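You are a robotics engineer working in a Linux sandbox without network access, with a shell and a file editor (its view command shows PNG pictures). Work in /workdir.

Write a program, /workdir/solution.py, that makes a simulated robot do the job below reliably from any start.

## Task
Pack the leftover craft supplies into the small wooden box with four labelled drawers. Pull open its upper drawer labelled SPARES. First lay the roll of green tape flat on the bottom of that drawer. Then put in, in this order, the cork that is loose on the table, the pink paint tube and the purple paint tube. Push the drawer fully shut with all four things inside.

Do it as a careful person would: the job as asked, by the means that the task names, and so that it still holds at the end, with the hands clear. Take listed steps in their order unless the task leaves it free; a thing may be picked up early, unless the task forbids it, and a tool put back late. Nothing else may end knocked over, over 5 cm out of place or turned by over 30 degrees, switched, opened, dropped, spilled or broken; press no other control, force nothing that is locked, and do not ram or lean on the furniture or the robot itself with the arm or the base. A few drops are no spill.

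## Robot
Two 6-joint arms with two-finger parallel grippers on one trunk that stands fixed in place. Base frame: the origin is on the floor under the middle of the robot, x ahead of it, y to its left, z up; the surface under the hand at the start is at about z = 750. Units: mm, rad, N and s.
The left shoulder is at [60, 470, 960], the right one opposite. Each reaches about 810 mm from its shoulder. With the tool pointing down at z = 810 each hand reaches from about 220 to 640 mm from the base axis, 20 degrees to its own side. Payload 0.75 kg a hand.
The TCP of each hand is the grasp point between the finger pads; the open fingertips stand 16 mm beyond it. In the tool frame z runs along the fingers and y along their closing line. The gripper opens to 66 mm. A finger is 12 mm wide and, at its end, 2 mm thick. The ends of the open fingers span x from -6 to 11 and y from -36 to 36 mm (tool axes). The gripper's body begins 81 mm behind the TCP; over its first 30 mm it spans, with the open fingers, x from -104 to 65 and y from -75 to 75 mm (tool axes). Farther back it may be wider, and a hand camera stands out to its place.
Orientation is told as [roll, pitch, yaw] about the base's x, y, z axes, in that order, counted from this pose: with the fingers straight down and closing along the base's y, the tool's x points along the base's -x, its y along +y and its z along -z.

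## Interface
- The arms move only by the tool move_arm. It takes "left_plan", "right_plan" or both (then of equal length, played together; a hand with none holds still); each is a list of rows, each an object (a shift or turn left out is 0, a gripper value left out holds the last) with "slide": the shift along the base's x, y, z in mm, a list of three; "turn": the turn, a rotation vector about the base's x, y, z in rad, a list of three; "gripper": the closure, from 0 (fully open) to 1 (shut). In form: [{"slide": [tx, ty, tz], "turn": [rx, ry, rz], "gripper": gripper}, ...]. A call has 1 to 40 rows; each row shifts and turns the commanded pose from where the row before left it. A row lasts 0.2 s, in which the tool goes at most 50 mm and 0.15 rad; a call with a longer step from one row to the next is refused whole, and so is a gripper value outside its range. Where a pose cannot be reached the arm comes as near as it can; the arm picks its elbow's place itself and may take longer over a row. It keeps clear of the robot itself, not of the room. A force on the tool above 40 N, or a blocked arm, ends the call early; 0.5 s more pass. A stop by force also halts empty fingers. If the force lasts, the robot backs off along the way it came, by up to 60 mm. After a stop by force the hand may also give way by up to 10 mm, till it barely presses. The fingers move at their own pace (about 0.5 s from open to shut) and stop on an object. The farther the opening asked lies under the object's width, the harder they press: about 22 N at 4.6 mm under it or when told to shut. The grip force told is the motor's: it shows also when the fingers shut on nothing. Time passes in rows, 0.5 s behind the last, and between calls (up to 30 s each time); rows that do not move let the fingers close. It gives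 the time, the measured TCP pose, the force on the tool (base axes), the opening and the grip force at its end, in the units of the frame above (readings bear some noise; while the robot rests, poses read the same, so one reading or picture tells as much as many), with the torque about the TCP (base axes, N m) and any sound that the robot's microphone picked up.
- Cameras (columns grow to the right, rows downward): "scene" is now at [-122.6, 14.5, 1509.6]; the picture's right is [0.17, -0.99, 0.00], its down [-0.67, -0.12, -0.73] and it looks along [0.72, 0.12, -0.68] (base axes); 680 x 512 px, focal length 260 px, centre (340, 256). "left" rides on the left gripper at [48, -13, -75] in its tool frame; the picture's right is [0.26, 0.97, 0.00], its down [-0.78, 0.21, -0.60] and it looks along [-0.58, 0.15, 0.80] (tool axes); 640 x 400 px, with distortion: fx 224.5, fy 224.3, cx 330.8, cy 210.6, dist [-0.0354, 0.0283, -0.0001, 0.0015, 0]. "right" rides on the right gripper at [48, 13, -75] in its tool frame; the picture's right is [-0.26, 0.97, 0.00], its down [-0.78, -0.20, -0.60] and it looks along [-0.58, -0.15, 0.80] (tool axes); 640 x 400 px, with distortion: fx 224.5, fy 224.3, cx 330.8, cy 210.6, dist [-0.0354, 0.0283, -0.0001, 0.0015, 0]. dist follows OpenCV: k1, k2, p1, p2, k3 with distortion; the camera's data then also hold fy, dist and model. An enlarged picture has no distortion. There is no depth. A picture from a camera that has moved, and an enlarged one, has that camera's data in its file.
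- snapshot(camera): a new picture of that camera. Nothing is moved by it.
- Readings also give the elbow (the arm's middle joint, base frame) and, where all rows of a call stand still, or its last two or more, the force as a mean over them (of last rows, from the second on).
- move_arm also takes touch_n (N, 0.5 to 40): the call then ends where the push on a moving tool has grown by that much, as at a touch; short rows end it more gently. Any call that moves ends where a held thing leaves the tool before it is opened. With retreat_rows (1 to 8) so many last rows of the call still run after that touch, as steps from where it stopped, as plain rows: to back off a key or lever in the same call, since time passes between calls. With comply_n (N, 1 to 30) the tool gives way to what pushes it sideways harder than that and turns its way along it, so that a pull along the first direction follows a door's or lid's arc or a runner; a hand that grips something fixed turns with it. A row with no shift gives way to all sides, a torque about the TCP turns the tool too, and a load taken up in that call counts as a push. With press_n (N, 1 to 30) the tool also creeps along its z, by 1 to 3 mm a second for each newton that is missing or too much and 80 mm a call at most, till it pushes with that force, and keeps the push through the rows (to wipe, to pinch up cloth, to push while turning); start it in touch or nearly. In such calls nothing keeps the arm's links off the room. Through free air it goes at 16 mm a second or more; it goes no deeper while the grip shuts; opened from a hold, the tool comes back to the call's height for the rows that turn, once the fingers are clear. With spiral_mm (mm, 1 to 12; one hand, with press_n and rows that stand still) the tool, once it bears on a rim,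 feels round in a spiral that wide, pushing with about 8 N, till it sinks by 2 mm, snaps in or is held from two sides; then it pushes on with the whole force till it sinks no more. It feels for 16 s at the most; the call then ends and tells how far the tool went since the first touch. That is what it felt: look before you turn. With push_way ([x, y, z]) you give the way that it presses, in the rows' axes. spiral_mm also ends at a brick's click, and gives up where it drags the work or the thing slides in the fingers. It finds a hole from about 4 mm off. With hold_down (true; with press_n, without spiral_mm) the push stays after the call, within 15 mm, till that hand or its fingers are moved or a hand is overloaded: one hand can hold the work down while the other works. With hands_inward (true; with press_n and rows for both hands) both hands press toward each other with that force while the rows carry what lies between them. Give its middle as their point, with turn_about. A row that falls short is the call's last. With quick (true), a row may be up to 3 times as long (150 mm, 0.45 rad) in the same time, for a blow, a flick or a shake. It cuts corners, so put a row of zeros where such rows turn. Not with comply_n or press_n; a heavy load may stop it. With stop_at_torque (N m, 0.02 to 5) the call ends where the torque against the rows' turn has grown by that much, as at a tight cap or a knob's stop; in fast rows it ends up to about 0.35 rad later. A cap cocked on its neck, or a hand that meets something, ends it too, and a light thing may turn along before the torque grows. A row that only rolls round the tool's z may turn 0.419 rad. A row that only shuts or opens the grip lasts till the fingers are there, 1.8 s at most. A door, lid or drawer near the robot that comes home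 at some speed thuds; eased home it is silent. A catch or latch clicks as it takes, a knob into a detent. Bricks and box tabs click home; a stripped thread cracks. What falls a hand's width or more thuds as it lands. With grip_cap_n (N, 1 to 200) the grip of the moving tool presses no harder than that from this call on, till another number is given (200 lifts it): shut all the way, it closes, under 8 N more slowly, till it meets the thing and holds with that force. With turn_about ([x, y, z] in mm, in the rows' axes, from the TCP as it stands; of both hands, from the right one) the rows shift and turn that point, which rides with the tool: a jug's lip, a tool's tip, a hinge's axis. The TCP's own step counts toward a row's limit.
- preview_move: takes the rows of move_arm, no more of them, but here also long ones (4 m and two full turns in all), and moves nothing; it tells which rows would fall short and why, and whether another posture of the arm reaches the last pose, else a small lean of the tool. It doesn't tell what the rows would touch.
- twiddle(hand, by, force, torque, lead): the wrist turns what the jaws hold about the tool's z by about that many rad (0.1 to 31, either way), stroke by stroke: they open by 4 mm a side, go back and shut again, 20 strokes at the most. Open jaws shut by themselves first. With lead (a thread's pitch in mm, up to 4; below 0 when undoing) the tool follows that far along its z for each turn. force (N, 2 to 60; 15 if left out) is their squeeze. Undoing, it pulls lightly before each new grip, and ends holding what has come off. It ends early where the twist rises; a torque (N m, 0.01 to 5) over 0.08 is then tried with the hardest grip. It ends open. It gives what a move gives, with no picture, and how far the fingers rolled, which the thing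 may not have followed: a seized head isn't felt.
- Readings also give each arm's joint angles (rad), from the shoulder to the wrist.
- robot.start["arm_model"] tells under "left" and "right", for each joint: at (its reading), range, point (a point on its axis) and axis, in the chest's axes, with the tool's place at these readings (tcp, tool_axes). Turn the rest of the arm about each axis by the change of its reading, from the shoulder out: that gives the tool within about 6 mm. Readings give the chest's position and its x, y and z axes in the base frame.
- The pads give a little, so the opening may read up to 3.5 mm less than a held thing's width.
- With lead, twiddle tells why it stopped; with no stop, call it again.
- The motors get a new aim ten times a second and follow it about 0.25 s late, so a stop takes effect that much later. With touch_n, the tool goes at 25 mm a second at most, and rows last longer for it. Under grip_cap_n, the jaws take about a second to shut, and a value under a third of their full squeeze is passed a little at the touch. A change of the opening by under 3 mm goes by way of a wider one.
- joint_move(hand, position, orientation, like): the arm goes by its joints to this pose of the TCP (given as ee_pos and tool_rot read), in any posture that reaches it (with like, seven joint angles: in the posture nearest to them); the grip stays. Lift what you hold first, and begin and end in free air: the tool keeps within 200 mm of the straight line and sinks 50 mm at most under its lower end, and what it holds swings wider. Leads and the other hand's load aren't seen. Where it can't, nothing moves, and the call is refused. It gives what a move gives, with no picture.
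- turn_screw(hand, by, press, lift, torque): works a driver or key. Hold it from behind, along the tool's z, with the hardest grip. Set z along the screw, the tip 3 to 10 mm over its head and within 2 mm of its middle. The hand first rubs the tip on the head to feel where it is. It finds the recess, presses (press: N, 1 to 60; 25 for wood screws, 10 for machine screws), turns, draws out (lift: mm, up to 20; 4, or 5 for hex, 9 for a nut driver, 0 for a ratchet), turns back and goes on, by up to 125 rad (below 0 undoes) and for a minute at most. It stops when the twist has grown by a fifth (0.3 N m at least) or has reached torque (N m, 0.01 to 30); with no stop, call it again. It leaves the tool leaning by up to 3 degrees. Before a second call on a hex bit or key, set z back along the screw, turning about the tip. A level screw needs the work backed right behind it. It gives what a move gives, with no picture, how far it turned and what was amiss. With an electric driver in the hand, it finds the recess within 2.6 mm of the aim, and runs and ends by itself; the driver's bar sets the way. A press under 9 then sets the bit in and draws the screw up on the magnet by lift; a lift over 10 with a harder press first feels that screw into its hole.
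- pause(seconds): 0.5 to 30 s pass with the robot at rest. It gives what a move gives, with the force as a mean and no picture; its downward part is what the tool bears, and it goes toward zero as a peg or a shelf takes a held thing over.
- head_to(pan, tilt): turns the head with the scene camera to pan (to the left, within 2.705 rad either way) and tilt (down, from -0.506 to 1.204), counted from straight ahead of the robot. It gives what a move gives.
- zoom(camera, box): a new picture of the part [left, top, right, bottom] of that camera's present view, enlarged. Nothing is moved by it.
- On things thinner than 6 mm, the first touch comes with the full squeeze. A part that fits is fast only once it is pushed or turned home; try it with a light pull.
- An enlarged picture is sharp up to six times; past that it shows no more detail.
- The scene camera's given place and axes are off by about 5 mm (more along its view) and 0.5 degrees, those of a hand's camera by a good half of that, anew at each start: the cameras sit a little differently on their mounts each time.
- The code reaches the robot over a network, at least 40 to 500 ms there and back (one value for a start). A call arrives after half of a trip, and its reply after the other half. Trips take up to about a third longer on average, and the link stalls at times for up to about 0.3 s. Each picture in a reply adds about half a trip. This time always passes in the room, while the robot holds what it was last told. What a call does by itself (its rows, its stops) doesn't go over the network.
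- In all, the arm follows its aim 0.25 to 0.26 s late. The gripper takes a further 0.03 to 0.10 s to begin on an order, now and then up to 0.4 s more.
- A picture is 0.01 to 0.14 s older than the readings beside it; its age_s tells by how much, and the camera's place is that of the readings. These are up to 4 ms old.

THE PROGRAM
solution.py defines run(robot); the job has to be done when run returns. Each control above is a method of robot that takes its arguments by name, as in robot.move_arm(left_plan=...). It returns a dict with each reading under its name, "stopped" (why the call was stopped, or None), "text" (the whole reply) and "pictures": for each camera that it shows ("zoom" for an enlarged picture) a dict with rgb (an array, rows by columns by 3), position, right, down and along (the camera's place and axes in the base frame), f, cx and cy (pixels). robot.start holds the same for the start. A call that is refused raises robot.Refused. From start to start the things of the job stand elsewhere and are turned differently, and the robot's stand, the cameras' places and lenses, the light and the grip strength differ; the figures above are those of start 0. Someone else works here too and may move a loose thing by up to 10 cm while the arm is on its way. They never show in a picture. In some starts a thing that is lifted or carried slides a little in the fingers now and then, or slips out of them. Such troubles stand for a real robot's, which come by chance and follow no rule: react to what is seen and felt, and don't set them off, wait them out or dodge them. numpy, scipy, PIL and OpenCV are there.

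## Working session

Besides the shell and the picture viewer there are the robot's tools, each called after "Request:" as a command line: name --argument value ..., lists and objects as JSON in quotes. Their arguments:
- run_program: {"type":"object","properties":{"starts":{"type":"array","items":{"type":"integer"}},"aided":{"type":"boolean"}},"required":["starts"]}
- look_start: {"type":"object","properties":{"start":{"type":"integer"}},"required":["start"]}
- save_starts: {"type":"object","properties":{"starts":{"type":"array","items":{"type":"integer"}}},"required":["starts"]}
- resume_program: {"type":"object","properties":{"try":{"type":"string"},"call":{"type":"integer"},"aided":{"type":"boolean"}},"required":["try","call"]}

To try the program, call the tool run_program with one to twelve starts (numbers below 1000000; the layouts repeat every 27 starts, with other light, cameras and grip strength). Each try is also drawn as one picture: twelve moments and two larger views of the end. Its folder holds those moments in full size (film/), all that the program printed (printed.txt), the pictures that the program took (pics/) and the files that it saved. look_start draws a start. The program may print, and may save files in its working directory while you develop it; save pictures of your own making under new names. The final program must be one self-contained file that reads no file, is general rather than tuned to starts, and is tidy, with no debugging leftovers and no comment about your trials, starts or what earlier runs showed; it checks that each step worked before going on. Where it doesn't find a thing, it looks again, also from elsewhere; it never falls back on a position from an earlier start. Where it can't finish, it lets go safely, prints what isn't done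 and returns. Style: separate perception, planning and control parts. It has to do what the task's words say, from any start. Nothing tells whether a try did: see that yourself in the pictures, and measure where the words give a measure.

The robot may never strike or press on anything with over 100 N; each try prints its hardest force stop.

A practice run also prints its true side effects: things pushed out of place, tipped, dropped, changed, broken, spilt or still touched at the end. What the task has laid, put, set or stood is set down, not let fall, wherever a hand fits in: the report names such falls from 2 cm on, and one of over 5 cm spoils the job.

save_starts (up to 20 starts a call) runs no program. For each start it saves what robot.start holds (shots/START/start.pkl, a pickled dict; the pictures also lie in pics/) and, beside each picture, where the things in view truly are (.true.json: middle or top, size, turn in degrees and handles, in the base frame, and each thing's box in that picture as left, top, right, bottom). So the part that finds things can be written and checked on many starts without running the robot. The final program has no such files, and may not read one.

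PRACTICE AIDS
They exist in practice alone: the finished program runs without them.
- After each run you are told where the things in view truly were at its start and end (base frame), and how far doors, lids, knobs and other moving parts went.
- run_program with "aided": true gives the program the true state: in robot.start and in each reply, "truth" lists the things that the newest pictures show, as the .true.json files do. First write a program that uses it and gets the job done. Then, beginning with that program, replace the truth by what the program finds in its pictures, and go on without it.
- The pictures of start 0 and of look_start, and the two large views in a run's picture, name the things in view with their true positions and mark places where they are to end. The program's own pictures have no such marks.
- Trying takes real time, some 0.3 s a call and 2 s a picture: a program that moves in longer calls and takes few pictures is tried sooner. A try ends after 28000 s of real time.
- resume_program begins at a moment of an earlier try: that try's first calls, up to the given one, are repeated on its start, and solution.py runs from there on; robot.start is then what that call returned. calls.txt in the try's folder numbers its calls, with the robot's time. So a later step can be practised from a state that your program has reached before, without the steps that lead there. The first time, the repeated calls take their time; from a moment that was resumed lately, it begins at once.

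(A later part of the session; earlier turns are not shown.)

```bash
cd /workdir; wc -l src/*.py lib/*; cat lib/mk.sh; cat src/a_geometry.py
```

```text
   180 src/a_geometry.py
   165 src/b_models.py
   287 src/c_vision.py
    56 src/d_calibration.py
   217 src/e_supplies.py
   297 src/g_planning.py
   154 src/h_control.py
   461 src/k_task.py
    33 lib/base.py
     2 lib/brief.sh
    35 lib/cam.py
    14 lib/collect.py
    52 lib/dev.py
    16 lib/drawerset.py
    23 lib/faults.py
    12 lib/indrawer.py
    26 lib/kin.py
     2 lib/mk.sh
    10 lib/mont.py
    73 lib/reg.py
    51 lib/rig.py
    27 lib/seq.py
    16 lib/show.py
    13 lib/slips.py
     6 lib/sub.py
    64 lib/trace.py
  2292 total
#!/bin/sh
cat /workdir/src/*.py "$@" > /workdir/solution.py
"""Packs tape, a cork and two paint tubes into the SPARES drawer of a small wooden chest.

Lengths are in mm, angles in rad, and poses are 4 x 4 matrices. The world frame is where the
chest is first seen: its origin lies on the table under the middle of the chest's front, x points
into the chest, y to the left and z up.
"""
import contextlib
import copy
import itertools
from collections import namedtuple

import cv2
import numpy as np
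from scipy.optimize import differential_evolution, least_squares
from scipy.spatial.transform import Rotation

# =================================================================================================
# Geometry
# =================================================================================================

X, Y, Z = np.eye(3)
TOOL_DOWN = np.diag([-1.0, 1.0, -1.0])
HANDS = ("left", "right")
deg = np.radians
norm = np.linalg.norm


def unit(v):
    return v / np.maximum(norm(v, axis=-1, keepdims=True), 1e-9)


def turn(vector):
    flat = Rotation.from_rotvec(np.reshape(vector, (-1, 3))).as_matrix()
    return flat.reshape(np.shape(vector) + (3,))


def rotvec(rot):
    return Rotation.from_matrix(rot).as_rotvec()


def pose(at=(0, 0, 0), rot=np.eye(3)):
    at, rot = np.asarray(at, float), np.asarray(rot, float)
    out = np.zeros(np.broadcast_shapes(at.shape[:-1], rot.shape[:-2]) + (4, 4))
    out[..., :3, :3], out[..., :3, 3], out[..., 3, 3] = rot, at, 1
    return out


def inv(frame):
    return np.linalg.inv(frame)


def apply(frame, points):
    """Points (n x 3, or one) of one frame or of a stack of frames, told in the parent frame."""
    points = np.asarray(points, float)
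    origin = frame[..., :3, 3] if points.ndim == 1 else frame[..., None, :3, 3]
    return points @ np.swapaxes(frame[..., :3, :3], -1, -2) + origin


def twist(six):
    return pose(six[..., :3], turn(six[..., 3:]))


def untwist(frame):
    return np.concatenate([frame[..., :3, 3], rotvec(frame[..., :3, :3])], -1)


def flat_pose(x, y, z, yaw):
    return pose((x, y, z), turn(Z * yaw))


def shifted(frame, by):
    return pose(by) @ frame


def angle_between(a, b):
    return norm(rotvec(b[..., :3, :3] @ np.swapaxes(a[..., :3, :3], -1, -2)), axis=-1)


def interpolate(a, b, step, swing):
    """Poses from just after a up to b, at most step (mm) and swing (rad) apart."""
    shift, spin = b[:3, 3] - a[:3, 3], rotvec(b[:3, :3] @ a[:3, :3].T)
    count = int(max(1, np.ceil(norm(shift) / step), np.ceil(norm(spin) / swing)))
    share = np.arange(1, count + 1)[:, None] / count
    return pose(a[:3, 3] + share * shift, turn(share * spin) @ a[:3, :3])


def tool_rotation(heading, lean, roll):
    """Fingers rolled about the vertical, then leaned so that they point toward the heading."""
    heading, lean, roll = np.broadcast_arrays(heading, lean, roll)
    hinge = np.stack([np.sin(heading), -np.cos(heading), 0 * heading], -1)
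    return turn(hinge * lean[..., None]) @ turn(roll[..., None] * Z) @ TOOL_DOWN


def grid(*axes):
    return np.array(list(itertools.product(*axes)), float)


def box_corners(low, high):
    return grid(*zip(low, high))


def box_distance(points, low, high):
    """Signed distance to a box, along the axis on which it is largest."""
    gaps = [np.abs(points[..., k] - np.float32((low[k] + high[k]) / 2))
            - np.float32((high[k] - low[k]) / 2) for k in range(3)]
    return np.maximum(np.maximum(gaps[0], gaps[1]), gaps[2])


def circle(radius, height, count=24, radius_y=None):
    angle = np.arange(count) * 2 * np.pi / count
    radius_y = radius if radius_y is None else radius_y
    return np.stack([radius * np.cos(angle), radius_y * np.sin(angle), 0 * angle + height], -1)


def minimise(cost, bounds, population, rounds, seed=0, hint=None):
    """Searches within bounds for the least of a cost that takes one row for each variable."""
    low, high = np.array(bounds, float).T
    found = differential_evolution(
        lambda shares: cost(low[:, None] + shares * (high - low)[:, None]), [(0, 1)] * len(low),
        strategy="randtobest1bin", popsize=population // len(low), maxiter=rounds,
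        mutation=(0.4, 0.9), recombination=0.9, tol=0, atol=0.05, seed=seed, polish=False,
        vectorized=True, updating="deferred",
        x0=None if hint is None else np.clip((hint - low) / (high - low), 0.001, 0.999))
    return low + found.x * (high - low), found.fun


class Kinematics:
    """A six-joint arm: waist, shoulder, elbow, forearm roll, wrist pitch and tool roll."""

    ELBOW_OFFSET = np.arctan2(60, 300)

    def __init__(self, model, chest_position):
        points = np.array(model["point"])
        self.shoulder = points[1] + chest_position
        self.upper = norm(points[3] - points[1])
        self.fore = norm(points[5] - points[3])
        self.hand = norm(np.array(model["tcp"]) - points[5])
        self.limits = np.array(model["range"])[[0, 1, 3, 4, 5, 6]]

    @staticmethod
    def _about(axis, angle):
        return turn(np.asarray(angle)[..., None] * axis)

    def links(self, q):
        """Elbow and wrist positions and the tool pose."""
        waist = self._about(Z, q[..., 0])
        upper = waist @ self._about(Y, q[..., 1] + self.ELBOW_OFFSET)
        fore = waist @ self._about(Y, q[..., 1] + q[..., 2])
        elbow = self.shoulder + upper[..., 2] * self.upper
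        wrist = elbow + fore[..., 2] * self.fore
        rot = (fore @ self._about(Z, q[..., 3]) @ self._about(Y, q[..., 4])
               @ self._about(Z, q[..., 5]))
        return elbow, wrist, pose(wrist + rot[..., 2] * self.hand, rot)

    def forward(self, q):
        return self.links(q)[2]

    def inverse(self, tool):
        """Joint angles with the elbow up; a pose out of reach gives a straight elbow."""
        wrist = tool[..., :3, 3] - tool[..., :3, 2] * self.hand - self.shoulder
        span, a, b = norm(wrist, axis=-1), self.upper, self.fore
        waist = np.arctan2(wrist[..., 1], wrist[..., 0])
        slope = np.arctan2(np.hypot(wrist[..., 0], wrist[..., 1]), wrist[..., 2])
        rise = np.arccos(np.clip((a * a + span ** 2 - b * b) / (2 * a * span), -1, 1))
        bend = np.arccos(np.clip((span ** 2 - a * a - b * b) / (2 * a * b), -1, 1))
        fore = self._about(Z, waist) @ self._about(Y, slope - rise + bend)
        m = np.swapaxes(fore, -1, -2) @ tool[..., :3, :3]
        return np.stack([waist, slope - rise - self.ELBOW_OFFSET, bend + self.ELBOW_OFFSET,
                         np.arctan2(m[..., 1, 2], m[..., 0, 2]),
                         np.arccos(np.clip(m[..., 2, 2], -1, 1)),
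                         np.arctan2(m[..., 2, 1], -m[..., 2, 0])], -1)

    def gravity_load(self, q):
        """Rough torques (N m) that the links' weight puts on the shoulder and the elbow."""
        elbow, wrist, tool = self.links(q)
        outward = np.array([np.cos(q[0]), np.sin(q[0]), 0])
        forearm = 0.74 * 0.63 * (wrist - elbow) + 0.72 * (0.62 * wrist + 0.38 * tool[:3, 3] - elbow)
        upper = 1.98 * (elbow - self.shoulder)
        return 9.81e-3 * (upper + forearm) @ outward, 9.81e-3 * forearm @ outward
```

```bash
cd /workdir; cat src/b_models.py src/g_planning.py
```

```text
# =================================================================================================
# Shapes of the chest, the supplies and the gripper
# =================================================================================================

TABLE_LEVEL = 750.0
TRUNK_FRONT, TRUNK_TOP = 178.0, 848.0
CHEST_HALF_WIDTH, CHEST_DEPTH, CHEST_HEIGHT = 105, 140, 170
CHEST_BOX = ((0, -CHEST_HALF_WIDTH, -20), (CHEST_DEPTH, CHEST_HALF_WIDTH, CHEST_HEIGHT))
CELLS = grid((51, -51), (126, 44))
CELL_HALF, FRONT_HALF = np.array([48.0, 38.0]), np.array([45.0, 35.3])
LABEL_SHIFT, LABEL_HALF = np.array([0, 18.5]), np.array([23.1, 7.2])
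KNOB_OUT, KNOB_DROP, KNOB_RADIUS = 16.0, 9.5, 9.0
DRAWER_LENGTH, DRAWER_WALL, DRAWER_TRAVEL = 128.0, 3.3, 95.0


class Drawer(namedtuple("Drawer", "cell out")):
    """The drawer in a cell (y, z) of the chest, pulled out by some way."""

    def box(self, inset=0.0):
        return (np.append(-self.out, self.cell - FRONT_HALF) + inset,
                np.append(DRAWER_LENGTH - self.out, self.cell + FRONT_HALF) - inset)

    @property
    def frame(self):
        return pose(-X * self.out)

    @property
    def floor(self):
        return self.box(DRAWER_WALL)[0][2]

    @property
    def rim(self):
        return self.box()[1][2]

    @property
    def mouth(self):
        """Corners of the opening that is clear of the chest."""
        low, high = self.box(DRAWER_WALL)
        return grid((low[0], 0), (low[1], high[1]), [self.rim])

    @property
    def knob(self):
        return np.array([-self.out - KNOB_OUT, self.cell[0], self.cell[1] - KNOB_DROP])

    def knobs(self):
        """Boxes around all four knobs with their stems."""
        balls = [Drawer(cell, self.out * np.allclose(cell, self.cell)).knob for cell in CELLS]
        return [(ball - KNOB_RADIUS, ball + KNOB_RADIUS + X * KNOB_OUT) for ball in balls]

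    def bears(self, points):
        """Which points are in the drawer or above it."""
        low, high = self.box()
        return box_distance(points, low, high + Z * 500) < 0

    def intrusion(self, points):
        """How deep the deepest of some points lies beyond the inside of the floor and walls."""
        low, high = self.box(DRAWER_WALL)
        beyond = box_distance(points, low, high + Z * 500)
        return np.minimum(beyond, self.rim - points[..., 2]).max(axis=-1)


class Body:
    """A supply in one of the postures in which it rests: z is up, the origin is its middle.

    It is lofted through elliptic sections (place on its axis, two radii). The fingers pinch it
    along y, at a point (x, y) or up to some leeway along x from it, with their tips between two
    heights over the ground.
    """

    def __init__(self, name, sections, pitch, width, tip_heights, pinch=(0, 0), leeway=0.0,
                 hole=0.0, band=0.0):
        self.name, self.width, self.hole, self.band = name, width, hole, band
        self.sections, self.posture = np.array(sections, float), turn(Y * deg(pitch))
        self.tip_heights, self.pinch, self.leeway = tip_heights, np.array(pinch, float), leeway
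        self.gape, self.loose = 42.0 if hole else width + 20, width + 7
        self.round = pitch % 180 == 0
        self.points = self.loft(9, 24 if hole else 8)
        self.height = -self.loft(1, 24)[:, 2].min()

    def ring(self, place, count=24, scale=1.0):
        radii = [np.interp(place, self.sections[:, 0], self.sections[:, k]) for k in (1, 2)]
        return circle(radii[0] * scale, place, count, radii[1] * scale) @ self.posture.T

    def loft(self, spacing, count, scale=1.0, span=None):
        first, last = span or self.sections[[0, -1], 0]
        places = np.linspace(first, last, int((last - first) / spacing) + 2)
        return np.vstack([self.ring(place, count, scale) for place in places])

    def filling(self):
        inner = self.hole / self.sections[0, 1]
        return np.vstack([self.loft(1.5, 120, scale) for scale in np.linspace(inner, 1, 10)])


def tube_body(name, length, cap, barrel, crimp):
    end = length / 2
    sections = [(-end, cap, cap), (11 - end, cap, cap), (14.5 - end, barrel, barrel),
                (-4, 0.8 * barrel, 1.13 * barrel), (end - 5.5, 0.8, crimp), (end, 0.8, crimp)]
    return Body(name, sections, 94, 2.1 * barrel, (1, 1), (-4, 0), 26, band=17)


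CORK_SECTIONS = [(-16, 8.3, 8.3), (16, 10.7, 10.7)]
SUPPLIES = {
    "tape": [Body("tape", [(-9.5, 31, 31), (9.5, 31, 31)], 0, 13.5, (3, 6), (0, 24.2), hole=17.5)],
    "cork": [Body("cork", CORK_SECTIONS, 0, 21, (14, 21)),
             Body("cork", CORK_SECTIONS, 85.7, 20, (3, 3)),
             Body("cork", CORK_SECTIONS, 180, 19, (14, 21))],
    "pink tube": [tube_body("pink tube", 95, 5.5, 6.6, 9.5)],
    "purple tube": [tube_body("purple tube", 97, 6.5, 7.7, 11)],
}


class Thing(namedtuple("Thing", "body frame")):
    @property
    def middle(self):
        return self.frame[:3, 3]

    @property
    def points(self):
        return apply(self.frame, self.body.points)

    def moved(self, frame):
        return Thing(self.body, frame @ self.frame)

    def laid_on(self, level):
        yaw = np.arctan2(self.frame[1, 0], self.frame[0, 0])
        return Thing(self.body, flat_pose(*self.middle[:2], level + self.body.height, yaw))

    def unrolled(self):
        """A tube turned about its length so that its y is level."""
        along = self.frame[:3, 0]
        across = unit(np.cross(Z, along))
        return Thing(self.body, pose(self.middle,
                                     np.column_stack([along, across, np.cross(along, across)])))


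FULL_OPENING = 66.0
PAD, HAND_CAMERA = np.array([3.5, 0, 9.0]), np.array([48.0, 0, -75])
# Sections of a finger: z, least and most x, least and most y outward from the pad.
FINGER = np.array([(16, -1, 8.4, 0, 2), (0, -7, 12.5, 0, 8.8), (-38, -21, 22, 4, 25),
                   (-53, -28, 26, 6, 27), (-78, -28, 26, 6, 27)])
GRIPPER_BOXES = [((-38, -76, -105), (30, 76, -78)), ((36, -26, -97), (65, 26, -72)),
                 ((-115, -23, -145), (-40, 23, -97)), ((-40, -38, -235), (30, 38, -105))]


def finger_edges(opening, depths=FINGER[:, 0]):
    """Points on the long edges of the fingers, by finger and depth (tool z)."""
    bounds = np.array([np.interp(depths, FINGER[::-1, 0], FINGER[::-1, k]) for k in range(5)])
    edges = np.stack([bounds[[i, j, 0]].T for i in (1, 2) for j in (3, 4)], 1) + Y * opening / 2
    return np.stack([edges, edges * [1, -1, 1]])


def finger_points(opening):
    return finger_edges(opening, np.linspace(16, -78, 22)).reshape(-1, 3)


def edge_points(low, high, spacing):
    """Points on the edges of a box, but for those of its back."""
    lattice = grid(*[np.linspace(a, b, int((b - a) / spacing) + 2) for a, b in zip(low, high)])
    on_edge = np.sum((lattice == low) | (lattice == high), axis=1) >= 2
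    return lattice[on_edge & (lattice[:, 2] > low[2])]


HOUSING = np.vstack([edge_points(*box, spacing) for box, spacing in zip(GRIPPER_BOXES, (8, 7, 9, 35))])


# =================================================================================================
# Planning
# =================================================================================================

def carried(frames, points):
    """apply() in single precision, laid out so that each coordinate is quick to reach."""
    ends = np.vstack([points.T, np.ones(len(points))]).astype(np.float32)
    return np.swapaxes(frames[..., :3, :].astype(np.float32) @ ends, -1, -2)


def shortfall(value, wanted):
    return np.maximum(wanted - value, 0) ** 2


class Room:
    """What a hand must keep clear of: the robot's trunk, the chest, and what lies about.

    What is packed counts only up to some height; above that it is light and gives way.
    """

    CORNER, CELL, SHAPE = np.array([-500.0, -700.0]), 2.0, (400, 700)
    CLUTTER_HEIGHT, PACKED_HEIGHT = 30, 35

    def __init__(self, base, drawer, loose, packed, covered):
        packed = [thing.moved(drawer.frame) for thing in packed]
        self.to_base, self.drawer = inv(base).astype(np.float32), drawer
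        self.tape = next((thing for thing in packed if thing.body.hole), None)
        heights = np.zeros((2,) + self.SHAPE, np.float32)
        heights[1] = drawer.floor
        heights[self._index(covered)] = self.CLUTTER_HEIGHT
        for thing in loose + packed:
            points = apply(thing.frame, thing.body.filling())
            np.maximum.at(heights, self._index(points), points[:, 2])
        heights[1] = np.minimum(heights[1], drawer.floor + self.PACKED_HEIGHT)
        self.heights = np.stack([cv2.dilate(layer, np.ones((size, size)))
                                 for layer, size in zip(heights, (5, 3))])

    def _index(self, points):
        return (self.drawer.bears(points).astype(int),) + tuple(
            np.clip((points[..., k] - self.CORNER[k]) / self.CELL, 0, self.SHAPE[k] - 1).astype(int)
            for k in (0, 1))

    def ground(self, points):
        """The height of what lies under the points."""
        return self.heights[self._index(points)]

    def wall_distance(self, points):
        """Distance from the trunk, the chest, its knobs and the drawer, all taken as solid."""
        ahead, _, up = (points @ row[:3] + row[3] for row in self.to_base[:3])
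        boxes = [CHEST_BOX, self.drawer.box()] + self.drawer.knobs()
        return np.min([np.maximum(ahead - TRUNK_FRONT, up - TRUNK_TOP)]
                      + [box_distance(points, *box) for box in boxes], axis=0)

    def entry_distance(self, points):
        """Distance from the walls for what may only be in the drawer or above it."""
        low, high = self.drawer.box(DRAWER_WALL)
        over_rim = np.minimum(points[..., 2] - self.drawer.rim, box_distance(points, *CHEST_BOX))
        under_top = -box_distance(points, low - Z * 50, high + Z * 6)
        in_mouth = -box_distance(points, low - Z * 50, (0, high[1], 999))
        return np.maximum(over_rim, np.maximum(under_top, in_mouth))

    def clearance(self, paths, points, entering=False, ground_margin=0.0):
        """The least clearance of points along paths; the ground may come closer by a margin."""
        points = carried(paths, points)
        walls = self.entry_distance(points) if entering else self.wall_distance(points)
        above = points[..., 2] - self.ground(points) + ground_margin
        return np.minimum(walls, above).min(axis=(0, -1))

    def resting_level(self, body, middles):
        """The level on which a thing comes to rest; only the tape bears a tube steadily."""
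        level = np.full(len(middles), self.drawer.floor)
        if self.tape and not body.round:
            distance = norm(middles[:, :2] - self.tape.middle[:2], axis=-1)
            level += 2 * self.tape.body.height * np.clip((33 - distance) / 8, 0, 1)
        return level


# A grasp is the pose of a thing in the tool frame. A way leads out of a place, by the mm of rise.
Pick = namedtuple("Pick", "frame grasp cost")
Place = namedtuple("Place", "tool way fall cost")
Plan = namedtuple("Plan", "hand thing grasp hint aside cost")


def first_of(batch):
    return type(batch)(*(field[0] for field in batch))


class Planner:
    """Finds poses for one hand that are in reach and keep clear of the room."""

    CLEARANCE, EASY_SPAN, APPROACH, ENTRY = 7.0, 574.0, 55.0, 85.0
    HOPELESS = 50
    PICK_BOUNDS = [(-4, 4), (-deg(58), deg(58)), (-1, 1), (0, 1)]

    def __init__(self, hand, calibration, room):
        self.hand, self.calibration, self.room = hand, calibration, room
        self.kinematics = calibration.kinematics[hand]
        self.shoulder = apply(calibration.base(), self.kinematics.shoulder)
        trunk = calibration.base()[:2, 3]
        self.handy = trunk - 330 * unit(trunk)

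    def _reach(self, tools):
        return apply(tools, -Z * self.kinematics.hand) - self.shoulder

    def _strain(self, tools):
        """A cost for poses near the end of the arm's reach or of a joint's range."""
        joints = self.calibration.joints(self.hand, tools)
        low, high = self.kinematics.limits.T
        slack = np.minimum(np.minimum(joints - low, high - joints).min(-1), joints[..., 4])
        return (shortfall(self.EASY_SPAN, norm(self._reach(tools), axis=-1)) / 8
                + 400 * shortfall(slack, 0.3))

    def within_reach(self, tool):
        """The pose, drawn back toward the shoulder as far as its reach requires."""
        reach = self._reach(tool)
        outward = reach * [1, 1, 0]
        excess = norm(outward) - np.sqrt((self.EASY_SPAN - 8) ** 2 - reach[2] ** 2)
        return shifted(tool, -unit(outward) * max(excess, 0))

    def heading_to(self, point):
        return np.arctan2(*(point - self.shoulder)[1::-1])

    def route(self, start, target, load, step):
        """Poses of a way over the table, for a hand whose fingers and load are these points."""
        points = np.vstack([load, HOUSING])
        ends = np.stack([start, target])
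        wanted = min(20, self.room.clearance(ends[:, None], points)[0] - 1)

        def over(level, back):
            stops = [self.within_reach(shifted(end, (-back, 0, max(0, level - end[2, 3]))))
                     for end in ends]
            stops = [start, shifted(start, -X * back)] + stops + [target]
            return np.concatenate([self._swing(a, b, step) for a, b in zip(stops, stops[1:])])

        def cost(path):
            return len(path) + shortfall(self.room.clearance(path[:, None], points)[0], wanted)

        return min((over(level, back) for level in (125, 175, 225, 275) for back in (0, 70)),
                   key=cost)

    def _swing(self, start, end, step):
        first, last = self.calibration.joints(self.hand, np.stack([start, end]))
        travel = np.abs(last - first) * [600, 600, 450, 250, 250, 250]
        count = int(np.ceil(max(norm(travel[3:]), norm(end[:3, 3] - start[:3, 3])) / step - 0.01))
        return self.calibration.tool(self.hand, np.linspace(first, last, count + 1))[1:]

    def knob_grip(self):
        """The tool's pose for holding the knob, and its cost over the drawer's whole travel."""
        drawer = self.room.drawer
        rot = tool_rotation(0, deg([55, 62, 69, 76]), 0)
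        tools = pose(drawer.knob - rot @ PAD, rot)
        ends = pose(np.outer([drawer.out, drawer.out - DRAWER_TRAVEL], X))[:, None] @ tools
        cost = (self._strain(ends).max(axis=0) + np.arange(len(rot))
                + norm(self._reach(ends[0]), axis=-1) / 30)
        return tools[cost.argmin()], cost.min()

    def _approach_cost(self, body, tools, entering=False):
        path = tools @ pose(np.outer([0, 0.4, 1], -Z * self.APPROACH))[:, None]
        fingers = finger_points(body.loose if entering else body.gape)
        clearance = np.minimum(self.room.clearance(path, fingers, entering, self.CLEARANCE),
                               self.room.clearance(path, HOUSING))
        return 2 * shortfall(clearance, self.CLEARANCE) + self._strain(tools)

    def _pick(self, thing, flip, variables):
        """The variables are the yaw (of a round thing), the lean, and where it is pinched."""
        yaw, lean, along, height = variables
        body = thing.body
        rot = tool_rotation(0, lean, flip * np.pi)
        tip_drop = -(rot[:, 2] @ (finger_edges(0)[0, 0] - PAD).T).min(axis=-1)
        level = np.interp(height, (0, 1), body.tip_heights) + tip_drop - body.height
        spot = body.pinch + np.outer(along, (body.leeway, 0))
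        steepness = rot[:, 2] @ unit(HAND_CAMERA - PAD)
        tools = pose(np.column_stack([spot, level]) - rot @ PAD, rot)
        frames = thing.frame @ pose(rot=turn(np.outer(yaw * body.round, Z)))
        cost = (self._approach_cost(body, frames @ tools, self.room.drawer.bears(thing.middle))
                + 60 * shortfall(steepness, 0.65) + 3 * lean ** 2 + height
                + np.where(along < 0, 1, 8) * along ** 2)
        return Pick(frames, inv(tools), cost)

    def _place(self, body, grasp, variables):
        """The variables are the place, yaw and tilt, the gap to the ground and the way's slant."""
        x, y, yaw, roll, pitch, gap, slant_x, slant_y = variables
        room = self.room
        rot = Rotation.from_euler("ZYX", np.column_stack([yaw, pitch, roll])).as_matrix()
        frames = pose(np.column_stack([x, y, 0 * x + room.drawer.rim]), rot)
        points = carried(frames, body.points)
        ground = room.ground(points)
        frames[:, 2, 3] += gap - (points[..., 2] - ground).min(axis=-1)
        fall = frames[:, 2, 3] - body.height - room.resting_level(body, frames[:, :3, 3])
        headroom = room.drawer.rim - apply(frames, body.points)[..., 2].max(axis=-1)
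        way = np.column_stack([slant_x, slant_y, 1 + 0 * x])
        rises = np.array([0, 0.1, 0.2, 0.32, 0.45, 0.6, 0.8, 1]) * self.ENTRY
        path = pose(rises[:, None, None] * way) @ frames
        tools = path @ inv(grasp)
        clearance = np.min([
            room.clearance(path, body.points, True, self.CLEARANCE),
            room.clearance(tools[[0, 1, 2, 4]], finger_points(body.loose), True, 4),
            room.clearance(tools[[0, 3]], HOUSING)], axis=0)
        sideways = np.sum(way * tools[0, :, :3, 1], axis=-1)
        cost = (shortfall(clearance, self.CLEARANCE) + 0.03 * fall ** 2 + 0.05 * gap ** 2
                + shortfall(headroom, 6) / 2 + self._strain(tools[[0, -1]]).max(axis=0)
                + 0.015 * shortfall(room.drawer.floor + 20, ground.max(axis=-1))
                + 12 * sideways ** 2 + 8 * (roll ** 2 + pitch ** 2) + slant_x ** 2 + slant_y ** 2)
        return Place(tools[0], way, fall, cost)

    def _place_bounds(self, body):
        """The cork goes into the tape's hole, where it leaves the most room for the tubes."""
        low, high = self.room.drawer.box(DRAWER_WALL + 10)
        if body.name == "cork" and self.room.tape:
            low, high = self.room.tape.middle - 2, self.room.tape.middle + 2
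        roll, pitch = deg((28, 20) if body.round else (55, 35))
        return [(low[0], min(high[0], 5)), (low[1], high[1]), (-4, 4), (-roll, roll), (-pitch, pitch),
                (1.5, 18), (-1.1, 0.5), (-0.8, 0.8)]

    def place(self, held, hint):
        """The best place in the drawer for a thing that is held so."""
        tries = [minimise(lambda variables: self._place(*held, variables).cost,
                          self._place_bounds(held.body), 80, 70, seed, start)
                 for seed, start in enumerate([hint, None, None])]
        return first_of(self._place(*held, min(tries, key=lambda t: t[1])[0][:, None]))

    def into_drawer(self, thing, flip, seed):
        """A grasp that suits both the pick and some place in the drawer."""
        def cost(variables):
            pick = self._pick(thing, flip, variables[:4])
            return pick.cost + self._place(thing.body, pick.grasp, variables[4:]).cost

        best, total = minimise(cost, self.PICK_BOUNDS + self._place_bounds(thing.body), 96, 90, seed)
        pick = first_of(self._pick(thing, flip, best[:4, None]))
        return Plan(self.hand, Thing(thing.body, pick.frame), pick.grasp, best[4:], None, total)

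    def _spot(self, body, grasp, variables):
        """The variables are a place and a yaw on the table, between the robot and the chest."""
        x, y, yaw = variables
        frames = pose(np.column_stack([x, y, 0 * x + body.height]), turn(np.outer(yaw, Z)))
        around = circle(norm(body.points, axis=1).max() + 20, 0)
        crowded = sum(np.mean(self.room.ground(carried(frames, points)) > 1, axis=-1)
                      for points in (around, body.points))
        return frames, (self._approach_cost(body, frames @ inv(grasp)) + 200 * crowded
                        + norm(frames[:, :2, 3] - self.handy, axis=-1) / 25
                        + 3 * yaw ** 2 * (not body.round))

    def _spot_bounds(self):
        x, y = self.handy
        return [(x - 30, x + 70), (y - 160, y + 160), (-4, 4)]

    def spot(self, held):
        """A free place on the table for a thing that is held so."""
        best, _ = minimise(lambda variables: self._spot(*held, variables)[1],
                           self._spot_bounds(), 60, 40)
        return self._spot(*held, best[:, None])[0][0]

    def aside(self, thing, flip):
        """A grasp that suits both the pick and some free place on the table."""
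        def cost(variables):
            pick = self._pick(thing, flip, variables[:4])
            return pick.cost + self._spot(thing.body, pick.grasp, variables[4:])[1]

        best, total = minimise(cost, self.PICK_BOUNDS + self._spot_bounds(), 84, 60)
        pick = first_of(self._pick(thing, flip, best[:4, None]))
        spot = self._spot(thing.body, pick.grasp, best[4:, None])[0][0]
        return Plan(self.hand, Thing(thing.body, pick.frame), pick.grasp, None, spot, total)

    def can_reach(self, thing):
        return norm(thing.middle - self.shoulder) < self.EASY_SPAN + 190


def plan_move(planners, thing):
    """The plan for a loose thing: into the drawer, or first to a handier place; or None."""
    def direct(thing, seeds):
        return min((planner.into_drawer(thing, flip, seed) for planner in planners
                    if planner.can_reach(thing) for flip in (0, 1) for seed in seeds),
                   key=lambda plan: plan.cost, default=Plan(*[None] * 5, np.inf))

    best = direct(thing, [0])
    if best.cost > 10:
        best = min(best, direct(thing, [1, 2]), key=lambda plan: plan.cost)
    if best.cost > 22:
        detour = plan_aside(planners, thing)
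        if detour and direct(Thing(thing.body, detour.aside), [0, 1]).cost + 10 < best.cost:
            return detour
    return best if best.cost < Planner.HOPELESS else None


def plan_aside(planners, thing):
    plans = [planner.aside(thing, flip) for planner in planners
             if planner.can_reach(thing) for flip in (0, 1)]
    return min((plan for plan in plans if plan.cost < Planner.HOPELESS),
               key=lambda plan: plan.cost, default=None)


def drawer_stages(start, end):
    """Stops on a drawer's way: a short last stage, and short ones before it when going in."""
    near = end + np.clip((start - end) / 2, -8, 8)
    count = int(np.ceil((start - near) / 22)) if end < start else 1
    return [*np.linspace(start, near, count + 1)[1:], end]
```

```bash
cd /workdir; cat src/d_calibration.py src/h_control.py
```

```text
# =================================================================================================
# Perception: calibration of the arms
# =================================================================================================

class Calibration:
    """Ties the arms' readings to the world, from hand pictures of the chest.

    The unknowns are the chest's pose in the base frame, and for each arm an offset of every joint
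    and a small twist of its camera about the fingertips.
    """

    ARM_SPREAD = np.concatenate([deg([0.6, 0.4, 0.5, 1.6, 1.1, 1.8]), [0.4] * 3, deg([0.25] * 3)])
    SPREAD = np.concatenate([[12, 12, 0.7, deg(2)], ARM_SPREAD, ARM_SPREAD])
    SCATTER = np.diag(np.repeat([0.5, deg(0.12)], 3) ** 2)

    def __init__(self, kinematics, mounts):
        self.kinematics, self.mounts = kinematics, mounts
        self.chest_guess, self.motion = np.eye(4), np.eye(4)
        self.values = np.zeros(len(self.SPREAD))
        self.sightings = []

    def base(self):
        return inv(self.chest_guess @ flat_pose(*self.values[:4]) @ self.motion)

    def _arm(self, hand):
        return self.values[4:].reshape(2, 2, 6)[HANDS.index(hand)]

    def tool(self, hand, joints):
        return self.base() @ self.kinematics[hand].forward(joints + self._arm(hand)[0])

    def camera(self, hand, joints):
        return self.tool(hand, joints) @ twist(self._arm(hand)[1]) @ self.mounts[hand]

    def joints(self, hand, tool):
        """The joint readings at which the tool truly has that pose."""
        return self.kinematics[hand].inverse(inv(self.base()) @ tool) - self._arm(hand)[0]

    def add(self, hand, joints, fit):
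        weight = np.linalg.cholesky(inv(fit.covariance + self.SCATTER)).T
        self.sightings.append((hand, joints, fit.frame, weight))
        self.values = least_squares(self._misfit, self.values, x_scale=self.SPREAD,
                                    loss="soft_l1", f_scale=2).x

    def follow_chest(self, motion):
        """Makes the chest's new pose, told in the world frame so far, the world frame."""
        self.motion = self.motion @ motion
        self.sightings = [(hand, joints, inv(motion) @ seen, weight)
                          for hand, joints, seen, weight in self.sightings]

    def _misfit(self, values):
        self.values = values
        return np.concatenate([values / self.SPREAD] + [
            weight @ untwist(inv(seen) @ self.camera(hand, joints))
            for hand, joints, seen, weight in self.sightings])


# =================================================================================================
# Control: arms and cameras
# =================================================================================================

class Link:
    """Calls the robot and keeps its newest readings."""

    def __init__(self, robot):
        self.robot, self.readings = robot, dict(robot.start)

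    def call(self, control, **arguments):
        reply = getattr(self.robot, control)(**arguments)
        self.readings.update(reply)
        return reply

    def read_tool(self, hand):
        rot = Rotation.from_euler("xyz", self.readings[hand + "_tool_rot"]).as_matrix()
        return pose(self.readings[hand + "_ee_pos"], rot @ TOOL_DOWN)


class Arm:
    """Leads a soft arm along a path, commanding ahead by what friction and sag hold it back.

    Its haven is a pose in free air that it can go straight back to.
    """

    REVERSAL = np.array([2, 1.5, 4, 6, 6, 6]) / 1000
    LEARNING = 0.4

    def __init__(self, hand, link, calibration):
        self.hand, self.link, self.calibration = hand, link, calibration
        self.kinematics = calibration.kinematics[hand]
        self.bias, self.sense = np.zeros(6), np.zeros(6)
        self.commanded = pose(link.read_tool(hand)[:3, 3], TOOL_DOWN)
        self.haven = None

    @property
    def joints(self):
        return self.kinematics.inverse(self.link.read_tool(self.hand))

    @property
    def tool(self):
        return self.calibration.tool(self.hand, self.joints)

    @property
    def opening(self):
        return self.link.readings[self.hand + "_gripper_width"]

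    def _lag(self, joints):
        shoulder, elbow = self.kinematics.gravity_load(joints)
        sag = np.array([0, 10.4 - 4.7 * shoulder, 3.8 * elbow - 13.7, 0, 0, 0])
        friction = np.array([2.4, 12.2 + 1.35 * shoulder, 6.5, 2, 4, 2])
        return self.bias + (sag + friction * self.sense) / 1000

    def _rows(self, path):
        rows, before = [], self.joints
        for joints in path:
            self.sense = np.clip(self.sense + (joints - before) / self.REVERSAL, -1, 1)
            for aim in interpolate(self.commanded,
                                   self.kinematics.forward(joints + self._lag(joints)), 48, 0.14):
                rows.append({"slide": list(aim[:3, 3] - self.commanded[:3, 3]),
                             "turn": list(rotvec(aim[:3, :3] @ self.commanded[:3, :3].T))})
                self.commanded = aim
            before = joints
        return rows

    def _send(self, rows):
        for first in range(0, len(rows), 40):
            plan = {self.hand + "_plan": rows[first:first + 40]}
            reply = self.link.call("move_arm", **plan)
            if reply["stopped"] or "out of reach" in reply["text"]:
                self.sense[:] = 0
                self.commanded = self.kinematics.forward(self.joints + self._lag(self.joints))
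                return reply["stopped"]
        return None

    def follow(self, poses, free=True):
        """Goes through world poses, one a row. Returns why it was stopped, or None."""
        path = self.calibration.joints(self.hand, np.asarray(poses))
        stopped = self._send(self._rows(path))
        if free and not stopped:
            self.bias += self.LEARNING * (path[-1] - self.joints) * np.abs(self.sense)
        return stopped

    def go(self, target, step=35, free=True):
        return self.follow(interpolate(self.tool, target, step, step * 0.0035), free)

    def settle(self, target, tolerance=1.8):
        """Goes to a pose in free air, and corrects what it misses by."""
        for _ in range(3):
            stopped = self.go(target, 10)
            if stopped or norm(self.tool[:3, 3] - target[:3, 3]) < tolerance:
                return stopped
        return None

    def lower(self, target):
        """Goes slowly to a pose at which it may touch something."""
        for _ in range(2):
            stopped = self.go(target, 4, free=False)
            if stopped or self.tool[2, 3] - target[2, 3] < 2.5:
                return stopped
        return "the hand is held back" if self.tool[2, 3] - target[2, 3] > 9 else None

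    def relax(self):
        """Stays where it is, but leans neither on its joints' friction nor on what it touches."""
        self.sense[:] = 0
        return self._send(self._rows([self.joints]))

    def set_opening(self, opening):
        return self._send([{"gripper": float(np.clip(1 - opening / FULL_OPENING, 0, 1))}])

    def grips(self, width):
        return 0.5 * width < self.opening < 1.5 * width + 3


class Eyes:
    """Takes pictures and places them in the world."""

    def __init__(self, link):
        self.link, self.scene = link, None
        start = link.readings
        self.told_mounts, mounts = {}, {}
        for hand in HANDS:
            view = View(start["pictures"][hand])
            told = self.told_mounts[hand] = inv(link.read_tool(hand)) @ view.frame
            found = find_mount(view.placed(told), start[hand + "_gripper_width"])
            mounts[hand] = told if found is None else found
        self.calibration = Calibration(
            {hand: Kinematics(start["arm_model"][hand], np.array(start["chest position"]))
             for hand in HANDS}, mounts)

    def face(self, pan, tilt):
        self.link.call("head_to", pan=pan, tilt=tilt)
        self.scene = View(self.link.call("snapshot", camera="scene")["pictures"]["scene"])

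    def zoom(self, point, half_width):
        """An enlarged scene picture that spans so many mm to each side of a point."""
        size = self.scene.size
        half = size / size[0] * np.clip(half_width * self.scene.scale_at(point), 57, size[0] / 2)
        middle = np.clip(self.scene.project(point), half, size - half)
        box = [int(edge) for edge in np.concatenate([middle - half, middle + half])]
        reply = self.link.call("zoom", camera="scene", box=box)
        return View(reply["pictures"]["zoom"]).placed(self.scene.frame)

    def from_hand(self, arm):
        """A hand picture with the fingers masked, and the joint readings that go with it."""
        view = View(self.link.call("snapshot", camera=arm.hand)["pictures"][arm.hand])
        joints = arm.kinematics.inverse(view.frame @ inv(self.told_mounts[arm.hand]))
        view = view.placed(self.calibration.camera(arm.hand, joints))
        tool = self.calibration.tool(arm.hand, joints)
        view.hide(apply(tool, finger_edges(arm.opening)[:, :4]).reshape(2, -1, 3), 3)
        return view, joints
```

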